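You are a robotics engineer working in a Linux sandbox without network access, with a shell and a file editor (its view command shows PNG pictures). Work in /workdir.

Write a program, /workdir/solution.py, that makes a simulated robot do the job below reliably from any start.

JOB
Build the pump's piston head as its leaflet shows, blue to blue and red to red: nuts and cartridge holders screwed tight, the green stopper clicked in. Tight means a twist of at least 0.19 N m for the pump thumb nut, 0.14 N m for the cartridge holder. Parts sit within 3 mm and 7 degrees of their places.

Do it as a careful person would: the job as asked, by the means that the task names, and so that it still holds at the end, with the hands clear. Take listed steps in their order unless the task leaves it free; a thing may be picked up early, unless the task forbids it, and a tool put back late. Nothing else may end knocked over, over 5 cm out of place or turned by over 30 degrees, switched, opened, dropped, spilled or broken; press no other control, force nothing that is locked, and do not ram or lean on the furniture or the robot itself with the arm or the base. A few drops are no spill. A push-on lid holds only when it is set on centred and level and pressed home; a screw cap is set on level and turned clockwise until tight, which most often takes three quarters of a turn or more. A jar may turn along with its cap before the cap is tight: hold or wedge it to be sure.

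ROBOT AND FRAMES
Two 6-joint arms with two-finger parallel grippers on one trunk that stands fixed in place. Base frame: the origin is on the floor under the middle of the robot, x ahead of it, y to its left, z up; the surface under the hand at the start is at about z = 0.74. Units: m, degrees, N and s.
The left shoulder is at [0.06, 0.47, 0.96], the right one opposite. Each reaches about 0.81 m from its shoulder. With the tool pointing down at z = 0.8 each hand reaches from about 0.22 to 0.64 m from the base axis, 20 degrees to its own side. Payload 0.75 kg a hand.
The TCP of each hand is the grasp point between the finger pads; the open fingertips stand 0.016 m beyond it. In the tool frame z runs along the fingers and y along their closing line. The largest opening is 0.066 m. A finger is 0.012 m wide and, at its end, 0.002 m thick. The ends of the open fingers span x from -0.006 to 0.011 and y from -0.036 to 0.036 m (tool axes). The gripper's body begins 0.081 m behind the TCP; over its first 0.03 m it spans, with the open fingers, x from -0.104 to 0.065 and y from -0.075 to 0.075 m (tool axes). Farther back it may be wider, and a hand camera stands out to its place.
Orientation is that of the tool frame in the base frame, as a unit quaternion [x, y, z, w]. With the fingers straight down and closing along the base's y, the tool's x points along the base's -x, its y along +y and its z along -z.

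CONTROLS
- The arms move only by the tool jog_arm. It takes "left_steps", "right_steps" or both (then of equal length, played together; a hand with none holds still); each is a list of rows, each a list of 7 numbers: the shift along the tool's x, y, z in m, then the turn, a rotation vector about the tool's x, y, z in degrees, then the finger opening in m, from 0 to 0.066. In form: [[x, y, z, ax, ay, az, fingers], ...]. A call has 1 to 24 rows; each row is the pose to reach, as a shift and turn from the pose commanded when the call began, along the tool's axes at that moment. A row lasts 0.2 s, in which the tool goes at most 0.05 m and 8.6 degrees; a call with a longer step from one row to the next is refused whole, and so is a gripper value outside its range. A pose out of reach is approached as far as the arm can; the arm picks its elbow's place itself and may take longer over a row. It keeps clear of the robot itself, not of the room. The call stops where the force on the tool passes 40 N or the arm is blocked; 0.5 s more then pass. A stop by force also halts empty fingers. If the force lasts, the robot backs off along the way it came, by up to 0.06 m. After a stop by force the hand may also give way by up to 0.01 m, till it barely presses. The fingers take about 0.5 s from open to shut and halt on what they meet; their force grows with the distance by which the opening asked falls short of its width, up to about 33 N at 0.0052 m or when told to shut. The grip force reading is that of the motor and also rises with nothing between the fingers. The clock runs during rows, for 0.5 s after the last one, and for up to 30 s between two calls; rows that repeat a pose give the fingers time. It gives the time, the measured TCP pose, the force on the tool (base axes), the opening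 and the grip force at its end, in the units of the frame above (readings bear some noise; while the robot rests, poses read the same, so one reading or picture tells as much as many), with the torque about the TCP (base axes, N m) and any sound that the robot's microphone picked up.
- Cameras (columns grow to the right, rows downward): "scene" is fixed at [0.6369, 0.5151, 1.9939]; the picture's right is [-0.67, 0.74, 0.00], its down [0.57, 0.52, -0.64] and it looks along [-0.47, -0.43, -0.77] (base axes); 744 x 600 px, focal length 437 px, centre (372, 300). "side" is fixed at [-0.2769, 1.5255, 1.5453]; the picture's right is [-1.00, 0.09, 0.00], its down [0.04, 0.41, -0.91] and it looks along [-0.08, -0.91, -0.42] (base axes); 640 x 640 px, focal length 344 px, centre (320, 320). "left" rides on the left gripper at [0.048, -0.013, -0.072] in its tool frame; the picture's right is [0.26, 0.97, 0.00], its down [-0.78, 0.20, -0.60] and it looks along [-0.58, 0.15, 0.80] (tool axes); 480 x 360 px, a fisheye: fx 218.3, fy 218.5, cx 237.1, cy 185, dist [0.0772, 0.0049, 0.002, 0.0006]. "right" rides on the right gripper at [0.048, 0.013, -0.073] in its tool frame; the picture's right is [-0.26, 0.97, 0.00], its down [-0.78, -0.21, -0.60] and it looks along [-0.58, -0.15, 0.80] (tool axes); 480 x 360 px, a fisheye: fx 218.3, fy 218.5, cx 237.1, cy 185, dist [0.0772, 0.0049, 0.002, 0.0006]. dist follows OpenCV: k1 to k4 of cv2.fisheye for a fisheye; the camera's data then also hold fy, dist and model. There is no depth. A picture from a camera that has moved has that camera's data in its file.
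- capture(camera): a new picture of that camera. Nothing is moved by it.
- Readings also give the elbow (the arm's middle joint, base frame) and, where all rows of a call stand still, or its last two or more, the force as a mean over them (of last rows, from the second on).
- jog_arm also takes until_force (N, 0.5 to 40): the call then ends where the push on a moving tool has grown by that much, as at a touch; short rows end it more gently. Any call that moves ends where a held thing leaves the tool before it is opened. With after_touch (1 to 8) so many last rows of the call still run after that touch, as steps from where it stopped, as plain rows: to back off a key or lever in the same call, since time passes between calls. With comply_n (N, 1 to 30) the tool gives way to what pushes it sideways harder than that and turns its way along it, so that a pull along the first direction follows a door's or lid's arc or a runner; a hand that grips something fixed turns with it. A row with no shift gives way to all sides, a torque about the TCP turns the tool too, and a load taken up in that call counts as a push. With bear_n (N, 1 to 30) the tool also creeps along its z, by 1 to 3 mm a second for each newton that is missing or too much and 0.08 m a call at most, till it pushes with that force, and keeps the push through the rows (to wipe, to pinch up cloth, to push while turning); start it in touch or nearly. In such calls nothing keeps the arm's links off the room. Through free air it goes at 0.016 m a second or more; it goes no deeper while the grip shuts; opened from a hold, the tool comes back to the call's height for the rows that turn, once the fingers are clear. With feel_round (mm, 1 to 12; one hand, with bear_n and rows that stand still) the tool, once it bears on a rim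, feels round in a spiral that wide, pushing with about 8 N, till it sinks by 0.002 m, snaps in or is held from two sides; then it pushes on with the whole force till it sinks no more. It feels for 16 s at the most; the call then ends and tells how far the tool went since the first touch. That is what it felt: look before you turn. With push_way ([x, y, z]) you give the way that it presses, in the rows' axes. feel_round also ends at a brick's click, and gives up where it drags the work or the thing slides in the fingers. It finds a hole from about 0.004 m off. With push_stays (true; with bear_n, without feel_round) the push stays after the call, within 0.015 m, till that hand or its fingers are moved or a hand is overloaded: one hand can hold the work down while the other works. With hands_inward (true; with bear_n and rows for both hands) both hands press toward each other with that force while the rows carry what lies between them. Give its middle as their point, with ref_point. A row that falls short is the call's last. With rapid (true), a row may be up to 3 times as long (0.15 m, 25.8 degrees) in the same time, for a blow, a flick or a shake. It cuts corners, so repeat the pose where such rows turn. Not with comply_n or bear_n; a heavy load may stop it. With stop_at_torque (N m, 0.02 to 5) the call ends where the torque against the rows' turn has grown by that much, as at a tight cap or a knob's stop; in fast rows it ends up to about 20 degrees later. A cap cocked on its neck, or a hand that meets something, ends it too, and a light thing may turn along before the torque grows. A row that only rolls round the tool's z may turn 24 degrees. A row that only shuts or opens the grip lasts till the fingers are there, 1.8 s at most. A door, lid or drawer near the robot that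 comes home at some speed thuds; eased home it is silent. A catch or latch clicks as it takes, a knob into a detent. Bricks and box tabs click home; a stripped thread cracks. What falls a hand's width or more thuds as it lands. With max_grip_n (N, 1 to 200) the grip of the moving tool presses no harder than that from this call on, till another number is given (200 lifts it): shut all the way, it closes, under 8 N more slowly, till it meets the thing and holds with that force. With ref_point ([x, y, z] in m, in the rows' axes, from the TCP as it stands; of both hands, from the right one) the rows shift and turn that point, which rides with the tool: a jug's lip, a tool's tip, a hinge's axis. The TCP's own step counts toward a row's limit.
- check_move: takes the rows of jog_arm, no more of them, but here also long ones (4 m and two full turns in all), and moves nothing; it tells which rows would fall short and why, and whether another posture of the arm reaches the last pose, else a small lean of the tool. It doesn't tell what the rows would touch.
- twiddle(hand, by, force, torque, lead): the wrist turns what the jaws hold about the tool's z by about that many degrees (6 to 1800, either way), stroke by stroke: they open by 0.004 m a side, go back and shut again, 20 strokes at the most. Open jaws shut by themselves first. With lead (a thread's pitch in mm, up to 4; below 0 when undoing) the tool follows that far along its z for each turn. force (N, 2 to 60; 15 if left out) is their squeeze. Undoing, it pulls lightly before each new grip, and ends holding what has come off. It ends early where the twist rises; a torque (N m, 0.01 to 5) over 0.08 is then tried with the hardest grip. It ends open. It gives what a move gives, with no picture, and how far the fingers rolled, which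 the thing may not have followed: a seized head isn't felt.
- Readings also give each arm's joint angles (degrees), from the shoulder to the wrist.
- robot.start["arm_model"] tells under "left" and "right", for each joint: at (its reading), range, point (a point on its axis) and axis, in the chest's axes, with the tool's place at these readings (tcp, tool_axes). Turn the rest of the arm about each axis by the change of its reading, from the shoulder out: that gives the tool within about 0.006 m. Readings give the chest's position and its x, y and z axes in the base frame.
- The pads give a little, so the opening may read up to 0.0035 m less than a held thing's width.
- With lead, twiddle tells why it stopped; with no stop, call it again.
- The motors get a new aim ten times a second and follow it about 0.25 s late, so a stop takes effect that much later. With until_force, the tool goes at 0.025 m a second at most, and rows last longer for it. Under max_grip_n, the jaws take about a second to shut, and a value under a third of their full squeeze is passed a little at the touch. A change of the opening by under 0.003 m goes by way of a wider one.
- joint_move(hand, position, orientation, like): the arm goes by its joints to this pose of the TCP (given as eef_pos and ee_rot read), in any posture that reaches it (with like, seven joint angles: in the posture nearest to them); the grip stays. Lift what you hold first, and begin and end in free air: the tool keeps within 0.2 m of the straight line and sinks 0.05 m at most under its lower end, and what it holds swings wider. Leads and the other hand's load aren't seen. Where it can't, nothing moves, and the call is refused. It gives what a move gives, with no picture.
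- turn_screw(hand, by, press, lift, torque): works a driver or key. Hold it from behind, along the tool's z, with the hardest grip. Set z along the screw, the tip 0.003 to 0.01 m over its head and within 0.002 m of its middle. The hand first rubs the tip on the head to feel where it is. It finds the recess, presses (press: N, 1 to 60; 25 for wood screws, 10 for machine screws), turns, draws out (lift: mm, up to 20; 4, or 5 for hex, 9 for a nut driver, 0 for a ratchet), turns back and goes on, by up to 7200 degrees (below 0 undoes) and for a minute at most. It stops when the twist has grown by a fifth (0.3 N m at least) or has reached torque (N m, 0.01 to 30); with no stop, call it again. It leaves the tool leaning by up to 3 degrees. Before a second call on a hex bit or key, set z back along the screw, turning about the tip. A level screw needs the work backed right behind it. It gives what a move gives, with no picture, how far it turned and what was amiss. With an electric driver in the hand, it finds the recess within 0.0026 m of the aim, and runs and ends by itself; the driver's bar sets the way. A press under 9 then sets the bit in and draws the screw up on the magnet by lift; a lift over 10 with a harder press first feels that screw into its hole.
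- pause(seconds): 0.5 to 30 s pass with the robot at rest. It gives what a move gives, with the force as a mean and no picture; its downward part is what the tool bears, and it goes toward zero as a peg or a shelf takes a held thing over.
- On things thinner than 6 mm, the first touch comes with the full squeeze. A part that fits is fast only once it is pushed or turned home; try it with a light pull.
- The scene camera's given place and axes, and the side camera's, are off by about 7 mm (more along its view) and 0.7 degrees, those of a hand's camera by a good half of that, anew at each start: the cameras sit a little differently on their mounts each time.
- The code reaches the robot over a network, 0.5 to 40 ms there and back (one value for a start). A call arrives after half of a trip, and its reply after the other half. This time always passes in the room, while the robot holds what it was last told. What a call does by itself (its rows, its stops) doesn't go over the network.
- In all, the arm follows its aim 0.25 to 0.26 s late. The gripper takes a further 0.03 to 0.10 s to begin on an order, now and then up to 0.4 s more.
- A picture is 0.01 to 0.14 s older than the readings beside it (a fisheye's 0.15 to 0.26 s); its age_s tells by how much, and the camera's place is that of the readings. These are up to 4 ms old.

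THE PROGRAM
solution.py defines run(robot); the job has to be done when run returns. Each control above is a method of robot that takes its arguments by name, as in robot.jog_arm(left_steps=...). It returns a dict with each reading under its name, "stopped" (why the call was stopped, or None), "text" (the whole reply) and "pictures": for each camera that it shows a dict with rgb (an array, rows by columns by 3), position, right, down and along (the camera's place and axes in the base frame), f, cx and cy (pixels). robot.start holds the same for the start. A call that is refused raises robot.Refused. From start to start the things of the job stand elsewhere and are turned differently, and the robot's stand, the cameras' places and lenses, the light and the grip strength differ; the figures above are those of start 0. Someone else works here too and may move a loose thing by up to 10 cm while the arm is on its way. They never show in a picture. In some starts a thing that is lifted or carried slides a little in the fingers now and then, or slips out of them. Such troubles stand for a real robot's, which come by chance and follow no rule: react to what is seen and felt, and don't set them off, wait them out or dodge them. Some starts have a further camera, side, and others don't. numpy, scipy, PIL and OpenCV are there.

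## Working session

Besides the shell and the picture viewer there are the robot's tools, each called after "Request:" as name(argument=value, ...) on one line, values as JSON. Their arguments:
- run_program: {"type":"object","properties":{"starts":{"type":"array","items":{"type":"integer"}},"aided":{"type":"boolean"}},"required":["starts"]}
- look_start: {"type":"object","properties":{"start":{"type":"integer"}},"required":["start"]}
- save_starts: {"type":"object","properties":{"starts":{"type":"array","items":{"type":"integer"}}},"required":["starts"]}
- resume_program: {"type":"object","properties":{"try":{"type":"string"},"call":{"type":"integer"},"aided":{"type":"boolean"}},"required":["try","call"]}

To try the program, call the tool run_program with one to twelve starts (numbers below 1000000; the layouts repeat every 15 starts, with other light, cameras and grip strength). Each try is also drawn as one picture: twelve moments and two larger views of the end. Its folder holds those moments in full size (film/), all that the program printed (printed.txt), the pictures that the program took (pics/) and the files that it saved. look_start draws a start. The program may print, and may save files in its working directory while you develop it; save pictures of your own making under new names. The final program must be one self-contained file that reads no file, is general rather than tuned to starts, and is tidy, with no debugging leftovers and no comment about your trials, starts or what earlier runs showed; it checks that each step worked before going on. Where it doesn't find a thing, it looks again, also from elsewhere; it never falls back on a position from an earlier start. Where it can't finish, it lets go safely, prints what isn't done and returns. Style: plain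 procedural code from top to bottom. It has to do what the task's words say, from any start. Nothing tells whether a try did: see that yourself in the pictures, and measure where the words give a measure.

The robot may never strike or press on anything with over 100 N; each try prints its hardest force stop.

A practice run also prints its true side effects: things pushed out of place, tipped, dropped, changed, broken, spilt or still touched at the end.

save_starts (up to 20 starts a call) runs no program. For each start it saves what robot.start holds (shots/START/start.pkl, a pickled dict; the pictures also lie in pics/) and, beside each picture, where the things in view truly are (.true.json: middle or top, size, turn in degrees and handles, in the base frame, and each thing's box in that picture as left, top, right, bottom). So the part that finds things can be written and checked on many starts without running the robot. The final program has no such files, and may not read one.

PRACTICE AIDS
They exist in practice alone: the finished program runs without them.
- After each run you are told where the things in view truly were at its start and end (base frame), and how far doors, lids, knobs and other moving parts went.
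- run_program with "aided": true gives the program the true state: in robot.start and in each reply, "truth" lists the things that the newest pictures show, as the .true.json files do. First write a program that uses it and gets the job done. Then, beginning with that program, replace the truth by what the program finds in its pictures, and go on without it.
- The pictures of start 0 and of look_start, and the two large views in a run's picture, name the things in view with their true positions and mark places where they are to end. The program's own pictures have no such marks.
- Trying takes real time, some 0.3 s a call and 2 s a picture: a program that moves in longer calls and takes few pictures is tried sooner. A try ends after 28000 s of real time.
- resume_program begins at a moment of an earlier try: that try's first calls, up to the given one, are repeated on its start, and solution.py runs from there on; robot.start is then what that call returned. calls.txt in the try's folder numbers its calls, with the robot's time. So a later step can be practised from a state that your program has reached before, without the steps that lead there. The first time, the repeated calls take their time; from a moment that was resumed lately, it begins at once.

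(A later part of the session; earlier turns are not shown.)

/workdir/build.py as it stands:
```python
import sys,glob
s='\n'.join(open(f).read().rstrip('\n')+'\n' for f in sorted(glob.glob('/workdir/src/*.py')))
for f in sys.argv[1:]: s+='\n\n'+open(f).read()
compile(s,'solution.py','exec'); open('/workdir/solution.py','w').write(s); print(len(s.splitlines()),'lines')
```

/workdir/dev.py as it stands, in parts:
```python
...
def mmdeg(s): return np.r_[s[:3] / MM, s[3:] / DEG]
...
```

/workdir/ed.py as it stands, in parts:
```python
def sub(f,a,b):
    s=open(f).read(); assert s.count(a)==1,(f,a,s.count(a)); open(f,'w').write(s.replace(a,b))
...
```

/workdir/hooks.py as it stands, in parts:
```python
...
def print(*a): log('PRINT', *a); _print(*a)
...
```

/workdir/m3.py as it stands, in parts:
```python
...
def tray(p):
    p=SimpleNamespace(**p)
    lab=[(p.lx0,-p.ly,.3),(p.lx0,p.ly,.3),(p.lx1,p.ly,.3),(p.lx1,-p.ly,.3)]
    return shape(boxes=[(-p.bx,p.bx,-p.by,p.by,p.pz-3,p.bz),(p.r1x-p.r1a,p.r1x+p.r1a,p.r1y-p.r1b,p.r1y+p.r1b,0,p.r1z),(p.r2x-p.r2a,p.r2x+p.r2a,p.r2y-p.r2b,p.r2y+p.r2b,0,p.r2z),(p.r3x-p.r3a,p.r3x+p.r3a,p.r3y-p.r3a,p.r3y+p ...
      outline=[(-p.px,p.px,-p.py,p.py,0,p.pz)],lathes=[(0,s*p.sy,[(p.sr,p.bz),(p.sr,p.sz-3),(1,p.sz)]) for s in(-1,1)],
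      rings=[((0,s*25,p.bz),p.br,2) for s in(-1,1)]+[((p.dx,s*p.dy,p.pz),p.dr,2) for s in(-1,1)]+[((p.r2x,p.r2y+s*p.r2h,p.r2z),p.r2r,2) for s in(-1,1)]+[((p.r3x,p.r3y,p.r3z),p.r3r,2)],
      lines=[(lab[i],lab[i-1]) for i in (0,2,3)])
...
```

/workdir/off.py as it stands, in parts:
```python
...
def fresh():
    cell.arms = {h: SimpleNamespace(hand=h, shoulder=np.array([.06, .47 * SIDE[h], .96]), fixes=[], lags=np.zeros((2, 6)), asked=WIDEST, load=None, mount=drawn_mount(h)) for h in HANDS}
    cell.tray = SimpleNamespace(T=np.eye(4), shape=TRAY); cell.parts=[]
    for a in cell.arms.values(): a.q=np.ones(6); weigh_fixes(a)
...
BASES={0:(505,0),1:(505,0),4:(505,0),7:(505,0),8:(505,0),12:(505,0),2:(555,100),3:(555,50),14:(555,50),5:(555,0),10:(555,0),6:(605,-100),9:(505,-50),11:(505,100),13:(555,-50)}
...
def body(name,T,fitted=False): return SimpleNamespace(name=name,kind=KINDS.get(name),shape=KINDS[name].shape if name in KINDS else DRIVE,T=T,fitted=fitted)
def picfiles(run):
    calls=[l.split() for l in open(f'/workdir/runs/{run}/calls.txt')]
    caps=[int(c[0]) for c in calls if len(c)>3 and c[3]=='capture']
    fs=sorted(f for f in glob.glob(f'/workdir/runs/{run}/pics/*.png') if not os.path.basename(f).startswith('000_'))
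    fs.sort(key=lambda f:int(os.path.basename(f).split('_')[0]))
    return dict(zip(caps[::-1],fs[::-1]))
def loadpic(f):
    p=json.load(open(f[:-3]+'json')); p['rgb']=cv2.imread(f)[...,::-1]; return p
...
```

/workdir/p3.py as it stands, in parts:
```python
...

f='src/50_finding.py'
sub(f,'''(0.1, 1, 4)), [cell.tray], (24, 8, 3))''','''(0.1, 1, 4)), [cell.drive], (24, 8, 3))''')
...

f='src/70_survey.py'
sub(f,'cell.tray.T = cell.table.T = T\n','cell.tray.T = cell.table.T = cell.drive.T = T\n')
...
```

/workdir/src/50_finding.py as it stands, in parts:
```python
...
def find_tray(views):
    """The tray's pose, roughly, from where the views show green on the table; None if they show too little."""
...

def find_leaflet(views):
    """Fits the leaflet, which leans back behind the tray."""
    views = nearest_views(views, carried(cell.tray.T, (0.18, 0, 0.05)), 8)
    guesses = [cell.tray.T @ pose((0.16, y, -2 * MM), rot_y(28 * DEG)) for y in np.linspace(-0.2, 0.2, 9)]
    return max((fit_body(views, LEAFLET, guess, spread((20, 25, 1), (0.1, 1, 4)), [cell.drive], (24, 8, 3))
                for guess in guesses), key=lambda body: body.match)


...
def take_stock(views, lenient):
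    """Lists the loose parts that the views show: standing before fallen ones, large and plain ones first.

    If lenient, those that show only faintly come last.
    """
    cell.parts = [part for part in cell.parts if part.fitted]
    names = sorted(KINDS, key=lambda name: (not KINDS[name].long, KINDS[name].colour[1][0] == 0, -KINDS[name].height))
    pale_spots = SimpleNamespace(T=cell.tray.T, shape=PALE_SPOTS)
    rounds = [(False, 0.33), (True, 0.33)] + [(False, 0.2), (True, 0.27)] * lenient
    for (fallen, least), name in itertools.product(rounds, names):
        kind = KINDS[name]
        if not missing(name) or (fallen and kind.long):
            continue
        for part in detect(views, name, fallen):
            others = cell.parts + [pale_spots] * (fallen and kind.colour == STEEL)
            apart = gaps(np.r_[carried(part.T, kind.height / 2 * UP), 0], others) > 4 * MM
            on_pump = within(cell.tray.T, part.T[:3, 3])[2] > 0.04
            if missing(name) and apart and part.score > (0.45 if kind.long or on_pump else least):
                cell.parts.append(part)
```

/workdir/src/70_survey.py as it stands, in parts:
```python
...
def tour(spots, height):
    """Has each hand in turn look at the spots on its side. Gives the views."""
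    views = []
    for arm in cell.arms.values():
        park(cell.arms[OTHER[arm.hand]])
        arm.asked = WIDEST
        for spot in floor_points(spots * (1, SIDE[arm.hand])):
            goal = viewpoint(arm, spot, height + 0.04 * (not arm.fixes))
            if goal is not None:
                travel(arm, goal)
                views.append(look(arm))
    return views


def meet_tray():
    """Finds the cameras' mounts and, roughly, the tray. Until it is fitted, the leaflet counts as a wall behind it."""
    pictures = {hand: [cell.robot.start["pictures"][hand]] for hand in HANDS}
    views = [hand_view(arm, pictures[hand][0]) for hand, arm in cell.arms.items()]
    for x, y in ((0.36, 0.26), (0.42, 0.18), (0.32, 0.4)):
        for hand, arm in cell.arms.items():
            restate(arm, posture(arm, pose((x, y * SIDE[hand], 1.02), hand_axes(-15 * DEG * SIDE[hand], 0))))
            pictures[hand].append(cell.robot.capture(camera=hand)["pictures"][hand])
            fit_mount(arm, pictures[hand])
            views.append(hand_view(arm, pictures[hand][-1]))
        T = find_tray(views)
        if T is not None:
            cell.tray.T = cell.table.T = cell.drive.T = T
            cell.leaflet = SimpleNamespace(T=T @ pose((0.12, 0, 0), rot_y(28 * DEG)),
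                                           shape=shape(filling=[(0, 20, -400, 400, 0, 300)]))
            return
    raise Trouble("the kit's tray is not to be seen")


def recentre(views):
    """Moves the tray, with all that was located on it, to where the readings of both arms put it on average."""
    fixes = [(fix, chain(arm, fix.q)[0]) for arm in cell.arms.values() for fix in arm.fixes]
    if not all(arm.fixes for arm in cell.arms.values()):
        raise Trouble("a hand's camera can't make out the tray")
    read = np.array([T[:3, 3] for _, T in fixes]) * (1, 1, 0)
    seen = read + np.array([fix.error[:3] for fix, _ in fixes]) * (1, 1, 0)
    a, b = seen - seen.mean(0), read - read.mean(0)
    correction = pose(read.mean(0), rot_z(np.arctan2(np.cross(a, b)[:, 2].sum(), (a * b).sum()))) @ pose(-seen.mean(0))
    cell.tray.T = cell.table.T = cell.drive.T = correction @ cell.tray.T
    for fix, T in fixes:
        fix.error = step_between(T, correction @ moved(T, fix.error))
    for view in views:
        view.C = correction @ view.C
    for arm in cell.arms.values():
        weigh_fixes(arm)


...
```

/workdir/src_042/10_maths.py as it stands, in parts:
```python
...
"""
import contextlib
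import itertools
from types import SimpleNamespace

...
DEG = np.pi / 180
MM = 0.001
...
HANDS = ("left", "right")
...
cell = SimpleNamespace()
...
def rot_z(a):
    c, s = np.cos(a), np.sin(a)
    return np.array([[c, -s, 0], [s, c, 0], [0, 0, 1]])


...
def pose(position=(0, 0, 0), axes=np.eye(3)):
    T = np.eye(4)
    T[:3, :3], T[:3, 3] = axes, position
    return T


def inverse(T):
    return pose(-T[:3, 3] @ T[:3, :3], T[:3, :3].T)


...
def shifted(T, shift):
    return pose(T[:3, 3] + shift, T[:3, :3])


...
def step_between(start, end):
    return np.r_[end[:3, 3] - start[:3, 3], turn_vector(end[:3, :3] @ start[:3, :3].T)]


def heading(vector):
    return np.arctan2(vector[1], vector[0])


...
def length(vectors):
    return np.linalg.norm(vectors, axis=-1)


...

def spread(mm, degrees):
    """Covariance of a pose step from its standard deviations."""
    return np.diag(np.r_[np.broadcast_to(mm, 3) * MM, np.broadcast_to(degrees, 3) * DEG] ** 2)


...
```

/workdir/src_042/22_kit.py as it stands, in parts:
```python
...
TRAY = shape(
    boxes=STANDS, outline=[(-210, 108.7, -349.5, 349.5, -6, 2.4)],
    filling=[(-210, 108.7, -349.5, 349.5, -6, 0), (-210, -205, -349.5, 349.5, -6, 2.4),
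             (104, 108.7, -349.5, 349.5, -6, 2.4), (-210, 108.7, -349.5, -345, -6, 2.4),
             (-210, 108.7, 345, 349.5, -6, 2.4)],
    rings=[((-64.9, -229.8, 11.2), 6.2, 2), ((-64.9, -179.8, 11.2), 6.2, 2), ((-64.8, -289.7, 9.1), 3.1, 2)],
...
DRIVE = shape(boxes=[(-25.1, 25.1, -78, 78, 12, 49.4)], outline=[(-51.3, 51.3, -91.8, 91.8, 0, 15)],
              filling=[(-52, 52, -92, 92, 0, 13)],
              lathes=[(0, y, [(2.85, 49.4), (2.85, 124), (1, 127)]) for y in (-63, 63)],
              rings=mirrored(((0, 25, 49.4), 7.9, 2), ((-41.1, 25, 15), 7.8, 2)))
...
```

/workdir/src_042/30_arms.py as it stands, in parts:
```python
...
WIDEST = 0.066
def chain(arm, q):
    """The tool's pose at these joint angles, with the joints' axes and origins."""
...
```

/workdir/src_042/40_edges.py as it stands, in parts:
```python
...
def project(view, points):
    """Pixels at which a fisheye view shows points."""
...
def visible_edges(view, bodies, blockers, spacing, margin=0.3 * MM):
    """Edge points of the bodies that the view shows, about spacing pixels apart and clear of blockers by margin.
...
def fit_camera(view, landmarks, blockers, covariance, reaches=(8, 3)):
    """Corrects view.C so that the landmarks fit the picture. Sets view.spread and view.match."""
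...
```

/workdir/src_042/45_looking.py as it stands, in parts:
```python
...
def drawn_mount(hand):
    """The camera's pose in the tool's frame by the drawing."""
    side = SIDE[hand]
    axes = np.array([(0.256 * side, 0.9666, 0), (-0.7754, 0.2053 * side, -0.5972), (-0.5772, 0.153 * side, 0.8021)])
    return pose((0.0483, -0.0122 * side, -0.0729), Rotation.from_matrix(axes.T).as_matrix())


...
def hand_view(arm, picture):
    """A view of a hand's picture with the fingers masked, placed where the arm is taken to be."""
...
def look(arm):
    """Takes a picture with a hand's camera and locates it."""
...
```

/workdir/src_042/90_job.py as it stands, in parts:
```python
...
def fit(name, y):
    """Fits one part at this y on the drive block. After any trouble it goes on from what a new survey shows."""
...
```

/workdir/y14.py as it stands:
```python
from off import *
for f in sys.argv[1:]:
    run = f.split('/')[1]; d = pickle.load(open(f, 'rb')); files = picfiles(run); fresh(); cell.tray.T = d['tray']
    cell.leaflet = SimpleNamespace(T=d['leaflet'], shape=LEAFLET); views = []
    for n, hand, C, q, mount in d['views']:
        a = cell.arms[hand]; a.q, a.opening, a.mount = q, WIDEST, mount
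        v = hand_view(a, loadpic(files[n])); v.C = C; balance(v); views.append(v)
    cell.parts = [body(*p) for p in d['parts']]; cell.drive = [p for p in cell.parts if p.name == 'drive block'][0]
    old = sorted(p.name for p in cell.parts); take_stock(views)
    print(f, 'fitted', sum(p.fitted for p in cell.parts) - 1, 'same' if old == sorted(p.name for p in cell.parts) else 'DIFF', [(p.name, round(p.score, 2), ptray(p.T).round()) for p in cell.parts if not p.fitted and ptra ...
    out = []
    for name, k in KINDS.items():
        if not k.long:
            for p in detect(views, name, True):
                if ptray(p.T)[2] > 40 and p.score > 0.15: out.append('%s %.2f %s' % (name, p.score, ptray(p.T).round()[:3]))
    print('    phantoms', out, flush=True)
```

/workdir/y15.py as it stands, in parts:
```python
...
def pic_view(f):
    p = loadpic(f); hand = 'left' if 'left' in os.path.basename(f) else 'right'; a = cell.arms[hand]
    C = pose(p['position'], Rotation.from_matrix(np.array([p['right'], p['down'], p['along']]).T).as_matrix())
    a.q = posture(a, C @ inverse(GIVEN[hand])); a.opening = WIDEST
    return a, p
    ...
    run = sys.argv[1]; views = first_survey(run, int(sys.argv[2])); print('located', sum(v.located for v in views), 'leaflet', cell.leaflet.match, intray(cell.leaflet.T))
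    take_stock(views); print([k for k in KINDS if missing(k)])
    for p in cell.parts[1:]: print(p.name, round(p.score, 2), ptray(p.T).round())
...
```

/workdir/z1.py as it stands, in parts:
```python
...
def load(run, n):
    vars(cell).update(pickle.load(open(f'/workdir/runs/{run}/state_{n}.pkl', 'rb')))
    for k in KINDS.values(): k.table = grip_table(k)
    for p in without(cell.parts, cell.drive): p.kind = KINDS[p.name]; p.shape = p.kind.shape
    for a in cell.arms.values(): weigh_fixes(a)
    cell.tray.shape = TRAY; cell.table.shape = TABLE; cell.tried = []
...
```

```bash
cd /workdir && python3 build.py; cut -c1-420 runs/044_start227/log.txt; cut -c1-300 runs/044_start231/log.txt
```

```text
1840 lines
   1.3    restate [  9.76 -33.71 -63.52  -0.69  -1.44 -14.52]
   6.5    restate [   7.58 -251.08   45.4     0.49    0.09   15.02]
  36.5    unlocated 0.41 241.88
  38.2    unlocated 0.42 240.23
  39.8    unlocated 0.42 230.34
  50.6 DETECT thumb nut False 0.74 m0.76 c1.00 [-152.  214.    0.    0.   -0.] | 0.28 m0.50 c0.67 [-195. -108.   -0.   -0.    0.] | 0.11 m0.33 c0.30 [-200. -176.   -0.   -0.   -0.]
  50.6 DETECT cartridge holder False 0.26 m0.44 c0.66 [-139.  -46.   -0.   -0.   -0.] | 0.11 m0.22 c0.83 [-222.  232.   -6.   -0.   -0.] | 0.11 m0.19 c0.92 [ 91. 344.  -0.  -0.  -0.] | 0.09 m0.19 c0.70 [-246.  -99.   -6.    0.    0.] | 0.01 m0.16 c0.00 [-267. -323.   -6.   -0.    0.]
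  50.6 DETECT thumb nut True 0.20 m0.37 c0.64 [-207. -109.   11.   57.    2.] | 0.10 m0.26 c0.38 [-200. -161.   11.    0.  -57.] | 0.10 m0.30 c0.50 [-158.  196.   14.   44.   37.] | 0.06 m0.29 c0.27 [-170.  218.   12.   30.  -49.] | 0.03 m0.22 c0.09 [-169.  230.   11.   52.   24.] | 0.02 m0.15 c0.13 [-136.  217.   14.  -31.   48.]
  50.6 DETECT cartridge holder True 0.30 m0.41 c0.93 [-45. 269.  32. -57.   1.] | 0.26 m0.40 c0.85 [-43. 307.  15. -57.   6.] | 0.26 m0.39 c0.75 [-225.  142.    5.    0.   57.] | 0.25 m0.47 c0.50 [-11.  77.  14.  -3. -57.] | 0.24 m0.37 c0.77 [ -68. -264.   21.    5.  -57.] | 0.24 m0.36 c0.87 [ 93. -35.   7.  57.  -6.] | 0.20 m0.30 c0.79 [ -66. -263.   13.    0.   57.]
  50.6 STOCK missing ['piston seal', 'thumb nut', 'inlet cartridge', 'cartridge holder'] pump head 0.48 [  27 -272    0    0    0]; wash housing 0.82 [ 22 236   0  -1   0]; stopper 0.34 [ -21 -150    0    0    0]; outlet cartridge 0.38 [ -81 -326    0    0    0]; thumb nut 0.74 [-152  214    0    0    0]; guide bush 0.47 [-154  278    0    0    0]; guide bush 0.37 [-242  140   -6    0    0]; piston seal 0.57 [-243  2
 110.0 DETECT thumb nut False 0.72 m0.74 c1.00 [-152.  214.   -0.    0.   -0.] | 0.30 m0.46 c0.67 [-195. -108.   -0.    0.    0.] | 0.06 m0.29 c0.25 [-200. -176.    0.    0.   -0.]
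 110.0 DETECT cartridge holder False 0.39 m0.52 c0.80 [-139.  -46.   -0.    0.    0.] | 0.27 m0.40 c0.62 [-146. -224.    0.    0.    0.] | 0.12 m0.20 c0.96 [-246.  111.   -6.    0.    0.] | 0.07 m0.09 c0.93 [-245. -292.   -6.    0.   -0.] | 0.04 m0.06 c0.95 [-245. -382.   -6.    0.   -0.]
 110.0 DETECT thumb nut True 0.20 m0.31 c0.65 [-208. -110.   12.   56.   13.] | 0.06 m0.19 c0.45 [-150.  199.   14.   28.   50.] | 0.05 m0.23 c0.24 [-198. -181.   13.    6.   57.] | 0.05 m0.35 c0.09 [-164.  207.   11.   39.  -41.] | 0.02 m0.16 c0.06 [-175.  227.   12.   47.   33.]
 110.0 DETECT cartridge holder True 0.31 m0.57 c0.50 [-13.  38.  13.   3.  57.] | 0.26 m0.38 c0.82 [ -65. -205.   10.    2.   57.] | 0.24 m0.35 c0.95 [ 96. 245.   6.  56. -13.] | 0.24 m0.37 c0.72 [-225.  174.    8.   -0.  -57.] | 0.24 m0.43 c0.54 [-42. 274.  11. -57.  -0.] | 0.23 m0.33 c0.83 [ -68. -262.   11.    3.  -57.] | 0.22 m0.31 c0.86 [ -66. -203.   12.    0.  -57.]
 110.0 DETECT thumb nut False 0.30 m0.46 c0.67 [-195. -108.   -0.    0.    0.] | 0.06 m0.29 c0.25 [-200. -176.    0.    0.   -0.] | 0.03 m0.19 c0.16 [-159.  226.    0.    0.   -0.] | 0.01 m0.11 c0.04 [-138.  217.    0.   -0.    0.] | 0.00 m0.29 c0.00 [-158.  197.   -0.   -0.   -0.]
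 110.0 DETECT cartridge holder False 0.27 m0.40 c0.62 [-146. -224.    0.    0.    0.] | 0.12 m0.20 c0.96 [-246.  111.   -6.    0.    0.] | 0.07 m0.09 c0.93 [-245. -292.   -6.    0.   -0.] | 0.04 m0.06 c0.95 [-245. -382.   -6.    0.   -0.] | 0.00 m0.15 c0.00 [-267. -319.   -6.   -0.   -0.]
 110.0 STOCK missing [] pump head 0.57 [  27 -272    0    0    0]; wash housing 0.78 [ 22 236   1  -1   0]; stopper 0.35 [ -21 -150    0    0    0]; inlet cartridge 0.48 [ -56 -398   -6    0    0]; outlet cartridge 0.56 [ -81 -326    0    0    0]; thumb nut 0.72 [-152  214    0    0    0]; guide bush 0.63 [-154  278    0    0    0]; guide bush 0.45 [-242  140   -6    0    0]; piston seal 0.57 [-243  264   -6    0    
 110.0 Traceback (most recent call last):
  File "solution.py", line 1986, in _
    old(robot)
    ~~~^^^^^^^
  File "solution.py", line 1830, in run
    fit(*steps[0])
    ~~~^^^^^^^^^^^
  File "solution.py", line 2001, in fit
    plan = plan_carry(part, [seat_pose(part.name, -0.025)]); take(plan); lift(plan.arm); see_hold(plan.arm)
  File "solution.py", line 1228, in plan_carry
    for tried in cell.tried:
                 ^^^^^^^^^^
AttributeError: 'types.SimpleNamespace' object has no attribute 'tried'

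 110.0 END real 210.53 cpu 48.62
   1.6    restate [ 14.39 187.09  45.99  -0.42  -0.01 -14.48]
   5.9    restate [-108.77   63.42   24.71    0.25   -0.5    14.68]
  49.9 DETECT thumb nut False 0.76 m0.78 c1.00 [-192.  -32.   -0.    0.    0.] | 0.74 m0.76 c1.00 [-176. -176.    0.   -0.    0.]
  49.9 DETECT cartridge holder False 0.67 m0.68 c1.00 [-113. -201.   -0.   -0.    0.] | 0.12 m0.24 c0.77 [-217.   86.   -6.    0.    0.] | 0.11 m0.24 c0.82 [-221.  256.   -6.   -0.    0.] | 0.11 m0.23 c0.85 [-221. -192.   -6.   -0.   -0.] | 0.09 m0.17 c0.94 [214. 580.  -6.   0.   0.]
  49.9 DETECT cartridge holder True 0.42 m0.54 c1.00 [ -64. -205.    9.    3.  -56.] | 0.38 m0.52 c0.95 [ -64. -205.    9.    2.   57.] | 0.35 m0.44 c0.93 [ -69. -184.   21.    2.  -57.] | 0.26 m0.49 c0.50 [-89. 305.  13.  57.  -2.] | 0.25 m0.35 c0.76 [ -69. -314.   13.    1.   57.] | 0.19 m0.35 c0.
  49.9 STOCK missing ['cartridge holder'] pump head 0.71 [  26 -210    1    0    0]; wash housing 0.73 [ 35 225   0  -1   0]; stopper 0.67 [ -97 -399   -6    0    0]; inlet cartridge 0.64 [-248   64   -6    0    0]; outlet cartridge 0.50 [-161  -83    0    0    0]; thumb nut 0.76 [-192  -32    0    
 106.0 DETECT thumb nut False 0.75 m0.77 c1.00 [-192.  -32.   -0.    0.    0.] | 0.74 m0.75 c1.00 [-176. -176.    0.   -0.    0.]
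 106.0 DETECT cartridge holder False 0.64 m0.65 c1.00 [-113. -201.   -0.   -0.   -0.] | 0.26 m0.54 c0.56 [ 142. -265.   -6.   -0.    0.] | 0.08 m0.13 c0.91 [-246.  272.   -6.    0.    0.] | 0.07 m0.11 c0.94 [-246.  572.   -6.   -0.    0.] | 0.07 m0.12 c0.86 [-246. -125.   -6.   -0.   -0.]
 106.0 DETECT cartridge holder True 0.38 m0.50 c0.91 [ -64. -205.   10.    1.  -56.] | 0.32 m0.44 c0.94 [-71. 284.  28.   0. -57.] | 0.32 m0.40 c0.93 [ -66. -224.   15.    1.   57.] | 0.21 m0.35 c0.66 [ 10. -68.  61. -56.   4.] | 0.20 m0.32 c0.67 [-13.  68.  49.   0.   0.] | 0.20 m0.27 c0.96 [ -66. 
 106.0 DETECT cartridge holder False 0.26 m0.54 c0.56 [ 142. -265.   -6.   -0.    0.] | 0.08 m0.13 c0.91 [-246.  272.   -6.    0.    0.] | 0.07 m0.11 c0.94 [-246.  572.   -6.   -0.    0.] | 0.07 m0.12 c0.86 [-246. -125.   -6.   -0.   -0.] | 0.06 m0.10 c1.00 [-246.  347.   -6.    0.   -0.]
 106.0 STOCK missing [] pump head 0.70 [  26 -210    1    0    0]; wash housing 0.59 [ 34 225   1   0   0]; stopper 0.65 [ -97 -399   -6    0    0]; inlet cartridge 0.63 [-248   63   -6    0    0]; outlet cartridge 0.53 [-161  -83    0    0    0]; thumb nut 0.75 [-192  -32    0    0    0]; thumb nut
 106.0 Traceback (most recent call last):
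  File "solution.py", line 1986, in _
    old(robot)
    ~~~^^^^^^^
  File "solution.py", line 1830, in run
    fit(*steps[0])
    ~~~^^^^^^^^^^^
  File "solution.py", line 2001, in fit
    plan = plan_carry(part, [seat_pose(part.name, -0.025)]); take(plan); lift(plan.arm); see_hold(plan.arm)
  File "solution.py", line 1228, in plan_carry
    for tried in cell.tried:
                 ^^^^^^^^^^
AttributeError: 'types.SimpleNamespace' object has no attribute 'tried'

 106.0 END real 201.89 cpu 42.28
```

```bash
cd /workdir && python3 - <<'E'
from ed import *
sub('src/50_finding.py', '[(False, 0.2), (True, 0.27)] * lenient', '[(False, 0.2)] * lenient')
E
sed -i 's/take_stock(views)/take_stock(views, True)/' y15.py y14.py; cat > y17.py <<'E'
from off import *
run = '044_start227'; d = pickle.load(open(sorted(glob.glob(f'runs/{run}/stock_*.pkl'))[-1], 'rb')); files = picfiles(run)
c, V = pickle.load(open('/tmp/043_start227.pkl', 'rb')); fresh(); cell.tray.T = d['tray']; cell.parts = [body('drive block', d['tray'], True)]; ims = []
for (n, hand, C, q, mount), w in zip(d['views'], V):
    a = cell.arms[hand]; a.q, a.opening, a.mount = q, WIDEST, mount
    v = hand_view(a, loadpic(files[n])); v.C = C; fit_camera(v, [cell.tray] + cell.parts, [], spread(.01, .001), (3,))
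    print(n, hand, 'match %.2f vs %.2f' % (v.match, w.match), mmdeg(step_between(inverse(c['tray'].T) @ w.C, inverse(d['tray']) @ C)).round(1), 'err', mmdeg(step_between(chain(a, q)[0], C @ inverse(mount))).round(1), 'mount', (mmdeg(step_between(c['arms'][hand].mount, mount))[:3]).round(1))
    if hand == 'right' and len(ims) < 6:
        im = cv2.resize(v.image.astype('u1')[..., ::-1].copy(), None, fx=1.3, fy=1.3)
        for p in project(v, visible_edges(v, [cell.tray] + cell.parts, [], 2)[0]): im[int(p[1] * 1.3 + .6), int(p[0] * 1.3 + .6)] = (255, 0, 255)
        ims.append(im[::-1, ::-1])
cv2.imwrite('v/a.png', np.vstack([np.hstack(ims[:3]), np.hstack(ims[3:])]))
E
python3 y17.py
```

```text
7 left match 0.86 vs 0.86 [ 0.  -0.   0.2 -0.  -0.1 -0.2] err [ 0.2 -3.8  0.9 -4.5 -0.6  0.9] mount [ 0.  0. -0.]
9 left match 0.84 vs 0.84 [ 0.5 -0.3  0.4 -0.1  0.3  0.1] err [-1.7 -2.5 -1.5 -4.3  1.3  0. ] mount [ 0.  0. -0.]
11 left match 0.81 vs 0.82 [-0.3  1.2 -0.1 -0.2 -0.5 -0.1] err [-3.1 -4.2 -1.5 -3.6  1.9  1.3] mount [ 0.  0. -0.]
13 left match 0.81 vs 0.80 [ 0.5 -0.1  0.   0.1  0.1 -0.1] err [-1.1 -5.2 -0.1 -4.1  0.2  1.8] mount [ 0.  0. -0.]
15 left match 0.86 vs 0.87 [-3.3  7.   3.6 -1.5 -0.5  0.1] err [-1.  -2.5  1.4 -4.5 -2.   2.1] mount [ 0.  0. -0.]
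17 left match 0.79 vs 0.78 [ 2.1 -2.2 -0.2  0.1  0.6  0. ] err [ 1.2 -2.1 -0.7 -4.2 -1.8  1.5] mount [ 0.  0. -0.]
19 left match 0.96 vs 0.98 [-0.3 -1.7 -0.4  0.3 -0.1  0. ] err [ 1.  -0.7 -0.7 -4.3 -1.7  0.2] mount [ 0.  0. -0.]
21 left match 0.71 vs 0.70 [ 0.5 -0.5  1.2  0.2  0.3 -0.1] err [ 0.9 -1.7  0.3 -4.4 -0.4  0.3] mount [ 0.  0. -0.]
23 left match 0.73 vs 0.73 [-0.5 -0.   0.3  0.1 -0.1  0.1] err [ 0.5 -0.9  0.4 -3.9  0.7  0.3] mount [ 0.  0. -0.]
26 right match 0.21 vs 0.71 [ 10.5 -61.7   2.4   0.6   2.1   1. ] err [  7.  -56.8  -0.   -0.    0.    2.9] mount [0. 0. 0.]
28 right match 0.19 vs 0.74 [  6.8 -64.    1.6   0.1   2.4   1.2] err [  2.2 -58.2   0.   -0.    0.    2.9] mount [0. 0. 0.]
30 right match 0.20 vs 0.78 [  7.  -67.5   1.2   0.1   2.4   1. ] err [  1.3 -63.3  -0.    0.    0.    2.9] mount [0. 0. 0.]
32 right match 0.60 vs 0.75 [ 2.5 -2.9  1.8 -0.5  0.5  0.2] err [ 1.   1.3  1.1  0.3 -1.4  2.2] mount [0. 0. 0.]
34 right match 0.77 vs 0.76 [ 19.5 -63.6 -38.5   0.    2.    0.6] err [ 2.5  3.1 -0.3 -0.5 -1.4  2.8] mount [0. 0. 0.]
36 right match 0.86 vs 0.79 [ 12.3 -60.8 -38.8   0.9   1.5   0.6] err [ 1.1  1.7 -1.4 -0.8 -1.5  2.5] mount [0. 0. 0.]
38 right match 0.76 vs 0.75 [-1.5  0.6 -1.7  0.3  0.  -0.2] err [ 0.1  1.5 -1.1 -1.4 -1.6  2.2] mount [0. 0. 0.]
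40 right match 0.78 vs 0.79 [-1.1  0.6 -1.1  0.4 -0.1 -0.6] err [-1.   2.4 -0.8 -1.1 -2.1  2. ] mount [0. 0. 0.]
42 right match 0.72 vs 0.73 [-2.2  0.1 -0.9  0.3 -0.7 -0.2] err [-1.8  3.9 -0.3 -0.9 -2.5  2. ] mount [0. 0. 0.]
45 left match 0.88 vs 0.88 [ 0.6 -0.   0.8  0.   0.   0.2] err [-0.2 -1.2 -0.7 -4.5 -1.   1.4] mount [ 0.  0. -0.]
47 left match 0.81 vs 0.81 [-0.   0.1  0.5 -0.2 -0.4  0.2] err [-0.6 -2.3 -0.8 -4.4  0.3  0.7] mount [ 0.  0. -0.]
49 left match 0.81 vs 0.81 [-0.7  0.9 -0.4 -0.2 -0.2  0.3] err [-1.2 -3.7 -1.3 -3.8  0.7  1.9] mount [ 0.  0. -0.]
51 left match 0.85 vs 0.84 [ 0.8 -0.4 -1.3  0.5  0.2  0.2] err [ 0.7 -3.6 -1.6 -4.2 -0.7  2.1] mount [ 0.  0. -0.]
53 left match 0.90 vs 0.88 [ 0.9 -1.2 -0.8  0.7  0.1  0.6] err [ 1.6 -0.6 -0.1 -3.6 -2.5  2.1] mount [ 0.  0. -0.]
55 left match 0.96 vs 0.97 [ 1.  -1.3 -1.  -0.3 -0.1 -0.2] err [ 1.9 -0.5 -1.  -4.  -2.4  1.2] mount [ 0.  0. -0.]
57 left match 0.97 vs 0.98 [ 0.6  0.2  0.5  0.2 -0.2 -0.4] err [ 1.2  1.7  0.3 -3.8 -2.1  0.5] mount [ 0.  0. -0.]
59 left match 0.97 vs 0.97 [ 0.6  0.5  0.4  0.1 -0.1 -0. ] err [ 0.9  0.5  0.5 -4.1 -1.2  0.7] mount [ 0.  0. -0.]
61 left match 0.66 vs 0.65 [-0.4 -0.7 -0.1  0.   0.1  0. ] err [ 1.   0.5  1.2 -4.   0.3  0.8] mount [ 0.  0. -0.]
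64 right match 0.83 vs 0.83 [-1.4  0.4 -0.7  0.  -0.2 -0.2] err [-0.6  1.8 -2.3 -0.6 -1.9  2.1] mount [0. 0. 0.]
66 right match 0.73 vs 0.72 [-1.2  0.9 -0.5  0.2 -0.1 -0.1] err [-1.2  3.7  0.2 -0.8 -2.1  2.2] mount [0. 0. 0.]
68 right match 0.67 vs 0.70 [ 0.2 -0.4  1.6  0.2  0.3  0. ] err [-1.2  3.7 -0.   0.2 -1.7  2.3] mount [0. 0. 0.]
70 right match 0.75 vs 0.76 [-1.2 -1.3 -0.7  0.2 -0.1  0.3] err [ 1.2  3.3 -1.8 -0.4 -1.7  2.6] mount [0. 0. 0.]
72 right match 0.93 vs 0.94 [-1.3 -0.6  0.1  0.1 -0.2  0.1] err [-0.7 -0.5 -0.1 -0.9 -1.5  2.9] mount [0. 0. 0.]
74 right match 0.86 vs 0.86 [-1.5 -0.7 -0.1 -0.  -0.4  0.1] err [ 0.4 -0.1 -1.4 -1.2 -1.4  2.5] mount [0. 0. 0.]
76 right match 0.72 vs 0.73 [ 0.6  0.   0.2 -0.  -0.5  0.2] err [ 0.4  0.8 -0.5 -1.8 -1.6  2.3] mount [0. 0. 0.]
78 right match 0.74 vs 0.71 [-0.6  1.1  0.5 -0.  -0.  -0.2] err [-0.3  2.7  0.6 -1.2 -1.4  2.1] mount [0. 0. 0.]
80 right match 0.64 vs 0.66 [-1.  -0.7  0.8  0.  -0.2  0.3] err [-2.   3.5  0.4 -1.3 -2.2  2. ] mount [0. 0. 0.]
```

View /workdir/v/a.png

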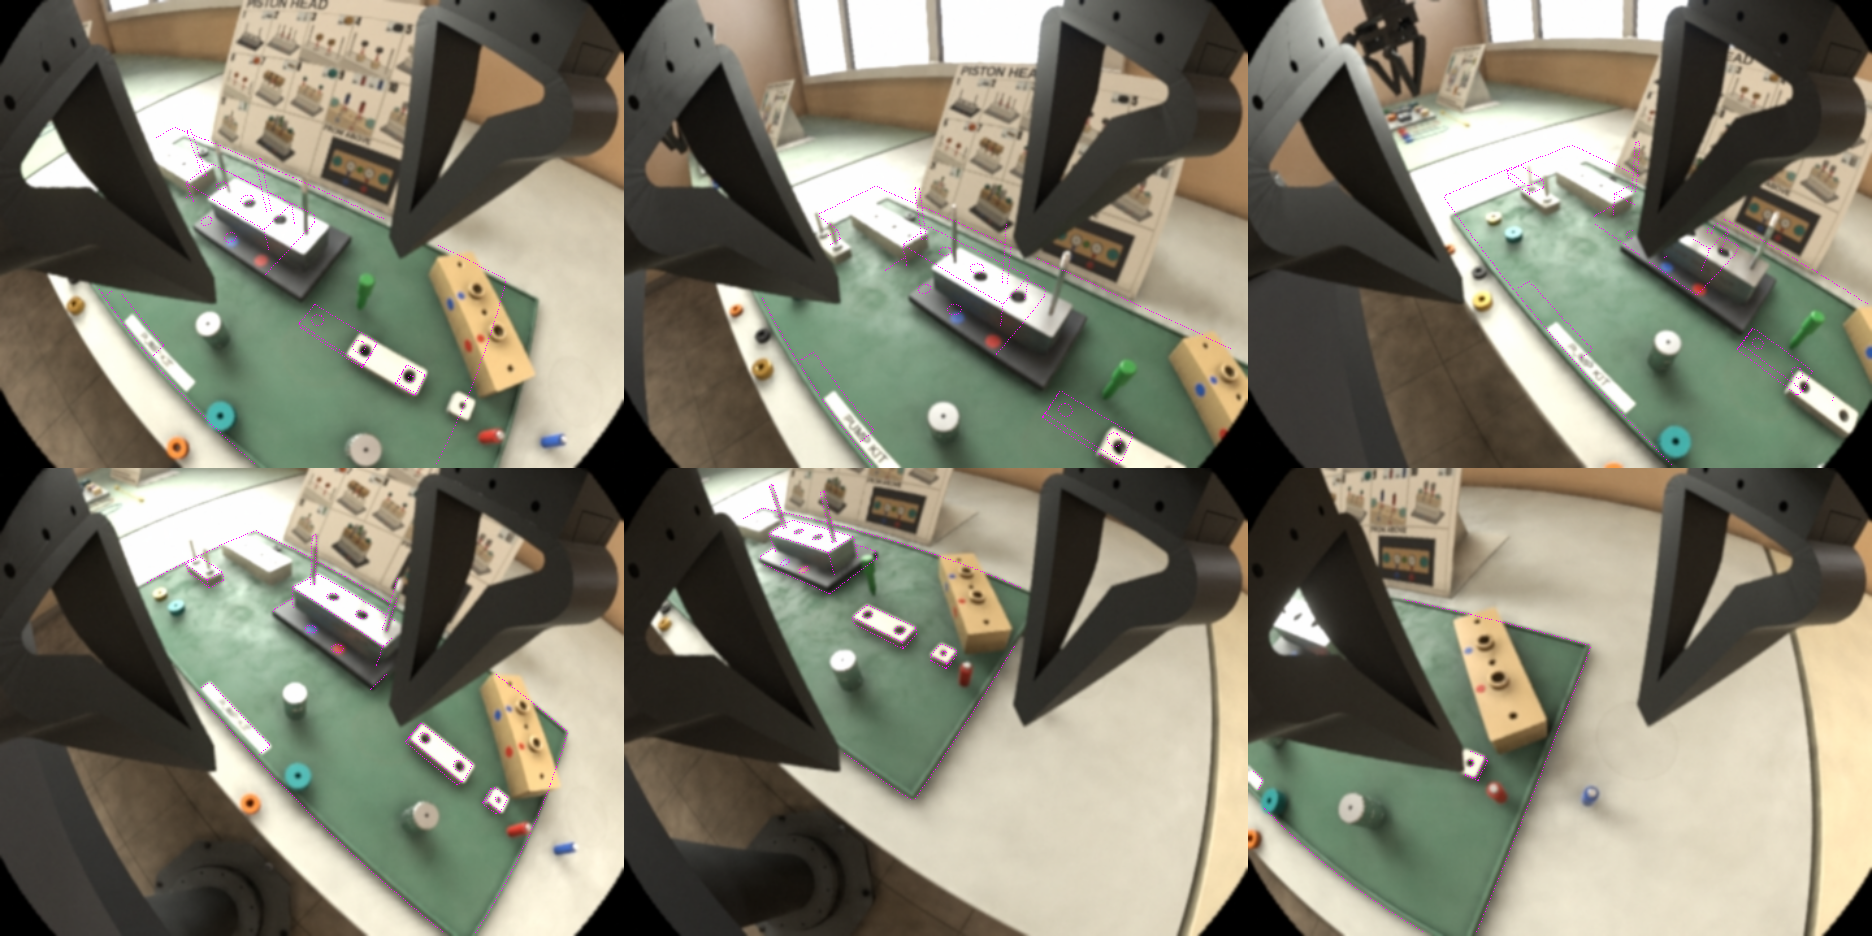

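```bash
cd /workdir && python3 - <<'E'
from ed import *
sub('src/50_finding.py', '''def find_leaflet(views):''', '''def refine_tray(views, rough):
    """Shifts the tray to where its edges fit a view best, from guesses along its length."""
    best, found = 0.45, rough
    for view, y in itertools.product(views, np.linspace(-0.12, 0.12, 9)):
        T, copy = rough @ pose((0, y, 0)), SimpleNamespace(**vars(view))
        landmarks = [SimpleNamespace(T=T, shape=form) for form in (TRAY, DRIVE)]
        fit_camera(copy, landmarks, [], spread((15, 15, 5), 3.5), (40, 16, 8, 3))
        if copy.match > best and copy.support > 100:
            best, found = copy.match, shifted(T, (view.C - copy.C)[:3, 3] * (1, 1, 0))
    return found


def find_leaflet(views):''')
sub('src/70_survey.py', '''            cell.tray.T = cell.table.T = cell.drive.T = T
            cell.leaflet = SimpleNamespace(T=T @ pose''', '''            cell.tray.T = cell.table.T = cell.drive.T = refine_tray(views[-2:], T)
            cell.leaflet = SimpleNamespace(T=cell.tray.T @ pose''')
sub('src/70_survey.py', '''Gives the views."""''', '''Gives the views that could be located."""''')
sub('src/70_survey.py', '''                views.append(look(arm))
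    return views''', '''                views.append(look(arm))
    return [view for view in views if view.located]''')
E
cat > y18.py <<'E'
import y15
from y15 import *
y15.GIVEN = {h: drawn_mount(h) for h in HANDS}
runs = sorted(d for r in ('024', '028', '030', '034', '040', '042', '043') for d in glob.glob(f'runs/{r}_*'))[int(sys.argv[1])::2]
for d in runs:
    fs = sorted(glob.glob(d + '/pics/*[tt].png'), key=lambda f: int(os.path.basename(f).split('_')[0]))[:4]; fresh()
    views = [hand_view(*pic_view(f)) for f in fs]; T = find_tray(views); t = time.time(); U = refine_tray(views[-2:], T); n = int(d.split('start')[1]); B = np.array(BASES[n % 15])
    print(d[5:], n % 15, *(T[:2, 3] / MM - B).round(), round(heading(T[:3, 0]) / DEG), *(U[:2, 3] / MM - B).round(), int(U is T), round(time.time() - t, 1), flush=True)
E
export OMP_NUM_THREADS=1; time (python3 y18.py 0 > /tmp/a.txt 2>&1 & python3 y18.py 1 > /tmp/b.txt 2>&1; wait); cat /tmp/a.txt /tmp/b.txt | python3 -c "
import sys,numpy as np
L=[l.split() for l in sys.stdin]; A=np.array([l[1:] for l in L],float); print(len(A)); print(np.percentile(A,(0,5,50,95,100),axis=0).round())
for l,a in zip(L,A):
    if abs(a[1:3]).max()>28 or abs(a[3])>2 or abs(a[4:6]).max()>22 or a[6]: print(*l)"
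```

```text
78
[[  0. -35. -20.  -6. -32. -26.   0.   1.]
 [  0. -20. -15.  -4. -28. -17.   0.   1.]
 [  6.  -5.   0.   0.   2.   2.   0.   1.]
 [ 14.  10.  30.   5.  21.  24.   0.   1.]
 [ 14.  20.  50.   6.  29.  41.   0.   1.]]
024_start100 10 -15.0 10.0 6 28.0 41.0 0 0.7
028_start152 2 0.0 30.0 -2 15.0 -11.0 0 0.6
028_start154 4 0.0 5.0 4 -15.0 9.0 0 0.8
028_start159 9 0.0 5.0 3 -12.0 3.0 0 0.8
028_start163 13 -5.0 -10.0 -4 9.0 -26.0 0 0.7
030_start170 5 -15.0 -10.0 3 12.0 24.0 0 0.7
030_start176 11 20.0 5.0 -3 -4.0 -15.0 0 0.8
030_start178 13 -5.0 -10.0 -5 -32.0 -23.0 0 0.7
034_start199 4 5.0 0.0 3 -11.0 -1.0 0 0.7
034_start201 6 -10.0 35.0 0 7.0 21.0 0 0.7
040_start204 9 -5.0 5.0 3 12.0 21.0 0 0.8
040_start208 13 -5.0 -5.0 -5 -31.0 -16.0 0 0.6
042_start215 5 -35.0 -10.0 1 6.0 22.0 0 0.7
042_start223 13 -15.0 -5.0 -5 -30.0 -20.0 0 0.7
043_start227 2 5.0 50.0 -3 -6.0 -13.0 0 0.6
043_start229 4 5.0 -5.0 4 -12.0 3.0 0 0.7
043_start235 10 -10.0 -5.0 5 22.0 31.0 0 0.7
024_start103 13 -5.0 0.0 -6 -32.0 -17.0 0 0.7
024_start79 4 5.0 20.0 5 -22.0 10.0 0 0.7
024_start95 5 -20.0 -10.0 3 12.0 14.0 0 0.7
024_start99 9 -5.0 5.0 3 17.0 17.0 0 0.8
028_start155 5 -20.0 -5.0 3 -13.0 3.0 0 0.7
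028_start160 10 0.0 -10.0 3 24.0 19.0 0 0.7
030_start167 2 -5.0 30.0 -2 10.0 -15.0 0 0.7
030_start169 4 5.0 20.0 4 -24.0 11.0 0 0.8
030_start174 9 -5.0 5.0 3 16.0 29.0 0 0.8
034_start200 5 -15.0 -10.0 3 17.0 27.0 0 0.6
040_start205 10 -20.0 5.0 5 -28.0 18.0 0 0.7
042_start214 4 5.0 0.0 4 21.0 15.0 0 0.7
042_start216 6 -20.0 30.0 0 4.0 16.0 0 0.7
042_start220 10 0.0 -15.0 5 29.0 23.0 0 0.6
043_start230 5 -25.0 -15.0 3 12.0 23.0 0 0.7
043_start234 9 0.0 10.0 3 21.0 19.0 0 0.8
043_start236 11 10.0 -10.0 -3 -15.0 -17.0 0 0.7
real	0m39.272s
user	1m15.618s
sys	0m0.921s
```

```bash
cd /workdir && python3 - <<'E'
from ed import *
import re
s = open('src/50_finding.py').read()
a, b = s.index('def refine_tray'), s.index('def find_leaflet')
s = s[:a] + '''def refine_tray(views, rough):
    """The tray's pose from where its edges put these views; the rough one if they don't fit."""
    landmarks, fits = [SimpleNamespace(T=rough, shape=form) for form in (TRAY, DRIVE)], []
    for view in views:
        guesses = [copy.copy(view) for _ in range(9)]
        for guess, y in zip(guesses, np.linspace(-0.12, 0.12, 9)):
            guess.C = shifted(view.C, y * rough[:3, 1])
            fit_camera(guess, landmarks, [], spread((20, 15, 5), 3.5), (40, 16, 8, 3))
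        fits.append(max(guesses, key=lambda each: each.match))
    if min(each.match for each in fits) < 0.5:
        return rough
    return level_motion([each.C[:3, 3] for each in fits], [view.C[:3, 3] for view in views]) @ rough


''' + s[b:]
open('src/50_finding.py', 'w').write(s)
sub('src/10_maths.py', 'import contextlib\n', 'import contextlib\nimport copy\n')
sub('src/10_maths.py', '''def spread(mm, degrees):''', '''def level_motion(points, targets):
    """The level shift and turn that take points nearest to their targets."""
    points, targets = np.multiply(points, (1, 1, 0)), np.multiply(targets, (1, 1, 0))
    a, b = points - points.mean(0), targets - targets.mean(0)
    return pose(targets.mean(0), rot_z(np.arctan2(np.cross(a, b)[:, 2].sum(), (a * b).sum()))) @ pose(-points.mean(0))


def spread(mm, degrees):''')
s = open('src/70_survey.py').read()
a, b = s.index('    read = np.array'), s.index('    cell.tray.T = cell.table.T = cell.drive.T = correction')
s = s[:a] + '''    correction = level_motion([T[:3, 3] + fix.error[:3] for fix, T in fixes], [T[:3, 3] for _, T in fixes])
''' + s[b:]
open('src/70_survey.py', 'w').write(s)
sub('y18.py', 'int(U is T), round(time.time() - t, 1)', 'int(U is T), round(heading(U[:3, 0]) / DEG, 1)')
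E
export OMP_NUM_THREADS=1; (python3 y18.py 0 > /tmp/a.txt 2>&1 & python3 y18.py 1 > /tmp/b.txt 2>&1; wait); cat /tmp/a.txt /tmp/b.txt | python3 -c "
import sys,numpy as np
L=[l.split() for l in sys.stdin]; A=np.array([l[1:] for l in L],float); print(len(A)); print(np.percentile(A,(0,5,50,95,100),axis=0).round(1))
for l,a in zip(L,A):
    if abs(a[4:6]).max()>12 or a[6] or abs(a[7])>1.5: print(*l)"; sed -n 18,66p src/70_survey.py; grep -c unlocated runs/0{28,30,34,40,42}_*/log.txt | grep -v ":0"
```

```text
78
[[  0.  -35.  -20.   -6.  -10.  -12.    0.   -2.6]
 [  0.  -20.  -15.   -4.2  -5.3  -9.2   0.   -1.3]
 [  6.   -5.    0.    0.   -1.   -1.5   0.   -0.2]
 [ 14.   10.   30.    5.    6.    4.1   0.    1.3]
 [ 14.   20.   50.    6.    7.    9.    0.    1.8]]
030_start168 3 0.0 -5.0 0 -5.0 -1.0 0 1.7
040_start206 11 15.0 -5.0 -2 -5.0 -6.0 0 1.7
043_start231 6 -15.0 20.0 0 -9.0 -4.0 0 -2.2
028_start160 10 0.0 -10.0 3 -0.0 -11.0 0 -2.6
043_start236 11 10.0 -10.0 -3 -9.0 -10.0 0 1.8


def tour(spots, height):
    """Has each hand in turn look at the spots on its side. Gives the views that could be located."""
    views = []
    for arm in cell.arms.values():
        park(cell.arms[OTHER[arm.hand]])
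        arm.asked = WIDEST
        for spot in floor_points(spots * (1, SIDE[arm.hand])):
            goal = viewpoint(arm, spot, height + 0.04 * (not arm.fixes))
            if goal is not None:
                travel(arm, goal)
                views.append(look(arm))
    return [view for view in views if view.located]


def meet_tray():
    """Finds the cameras' mounts and, roughly, the tray. Until it is fitted, the leaflet counts as a wall behind it."""
    pictures = {hand: [cell.robot.start["pictures"][hand]] for hand in HANDS}
    views = [hand_view(arm, pictures[hand][0]) for hand, arm in cell.arms.items()]
    for x, y in ((0.36, 0.26), (0.42, 0.18), (0.32, 0.4)):
        for hand, arm in cell.arms.items():
            restate(arm, posture(arm, pose((x, y * SIDE[hand], 1.02), hand_axes(-15 * DEG * SIDE[hand], 0))))
            pictures[hand].append(cell.robot.capture(camera=hand)["pictures"][hand])
            fit_mount(arm, pictures[hand])
            views.append(hand_view(arm, pictures[hand][-1]))
        T = find_tray(views)
        if T is not None:
            cell.tray.T = cell.table.T = cell.drive.T = refine_tray(views[-2:], T)
            cell.leaflet = SimpleNamespace(T=cell.tray.T @ pose((0.12, 0, 0), rot_y(28 * DEG)),
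                                           shape=shape(filling=[(0, 20, -400, 400, 0, 300)]))
            return
    raise Trouble("the kit's tray is not to be seen")


def recentre(views):
    """Moves the tray, with all that was located on it, to where the readings of both arms put it on average."""
    fixes = [(fix, chain(arm, fix.q)[0]) for arm in cell.arms.values() for fix in arm.fixes]
    if not all(arm.fixes for arm in cell.arms.values()):
        raise Trouble("a hand's camera can't make out the tray")
    correction = level_motion([T[:3, 3] + fix.error[:3] for fix, T in fixes], [T[:3, 3] for _, T in fixes])
    cell.tray.T = cell.table.T = cell.drive.T = correction @ cell.tray.T
    for fix, T in fixes:
        fix.error = step_between(T, correction @ moved(T, fix.error))
    for view in views:
        view.C = correction @ view.C
    for arm in cell.arms.values():
        weigh_fixes(arm)

runs/028_start153/log.txt:1
runs/028_start156/log.txt:1
runs/028_start160/log.txt:1
runs/030_start171/log.txt:1
runs/034_start198/log.txt:1
runs/040_start205/log.txt:1
runs/042_start213/log.txt:1
runs/042_start216/log.txt:1
runs/042_start220/log.txt:1
```

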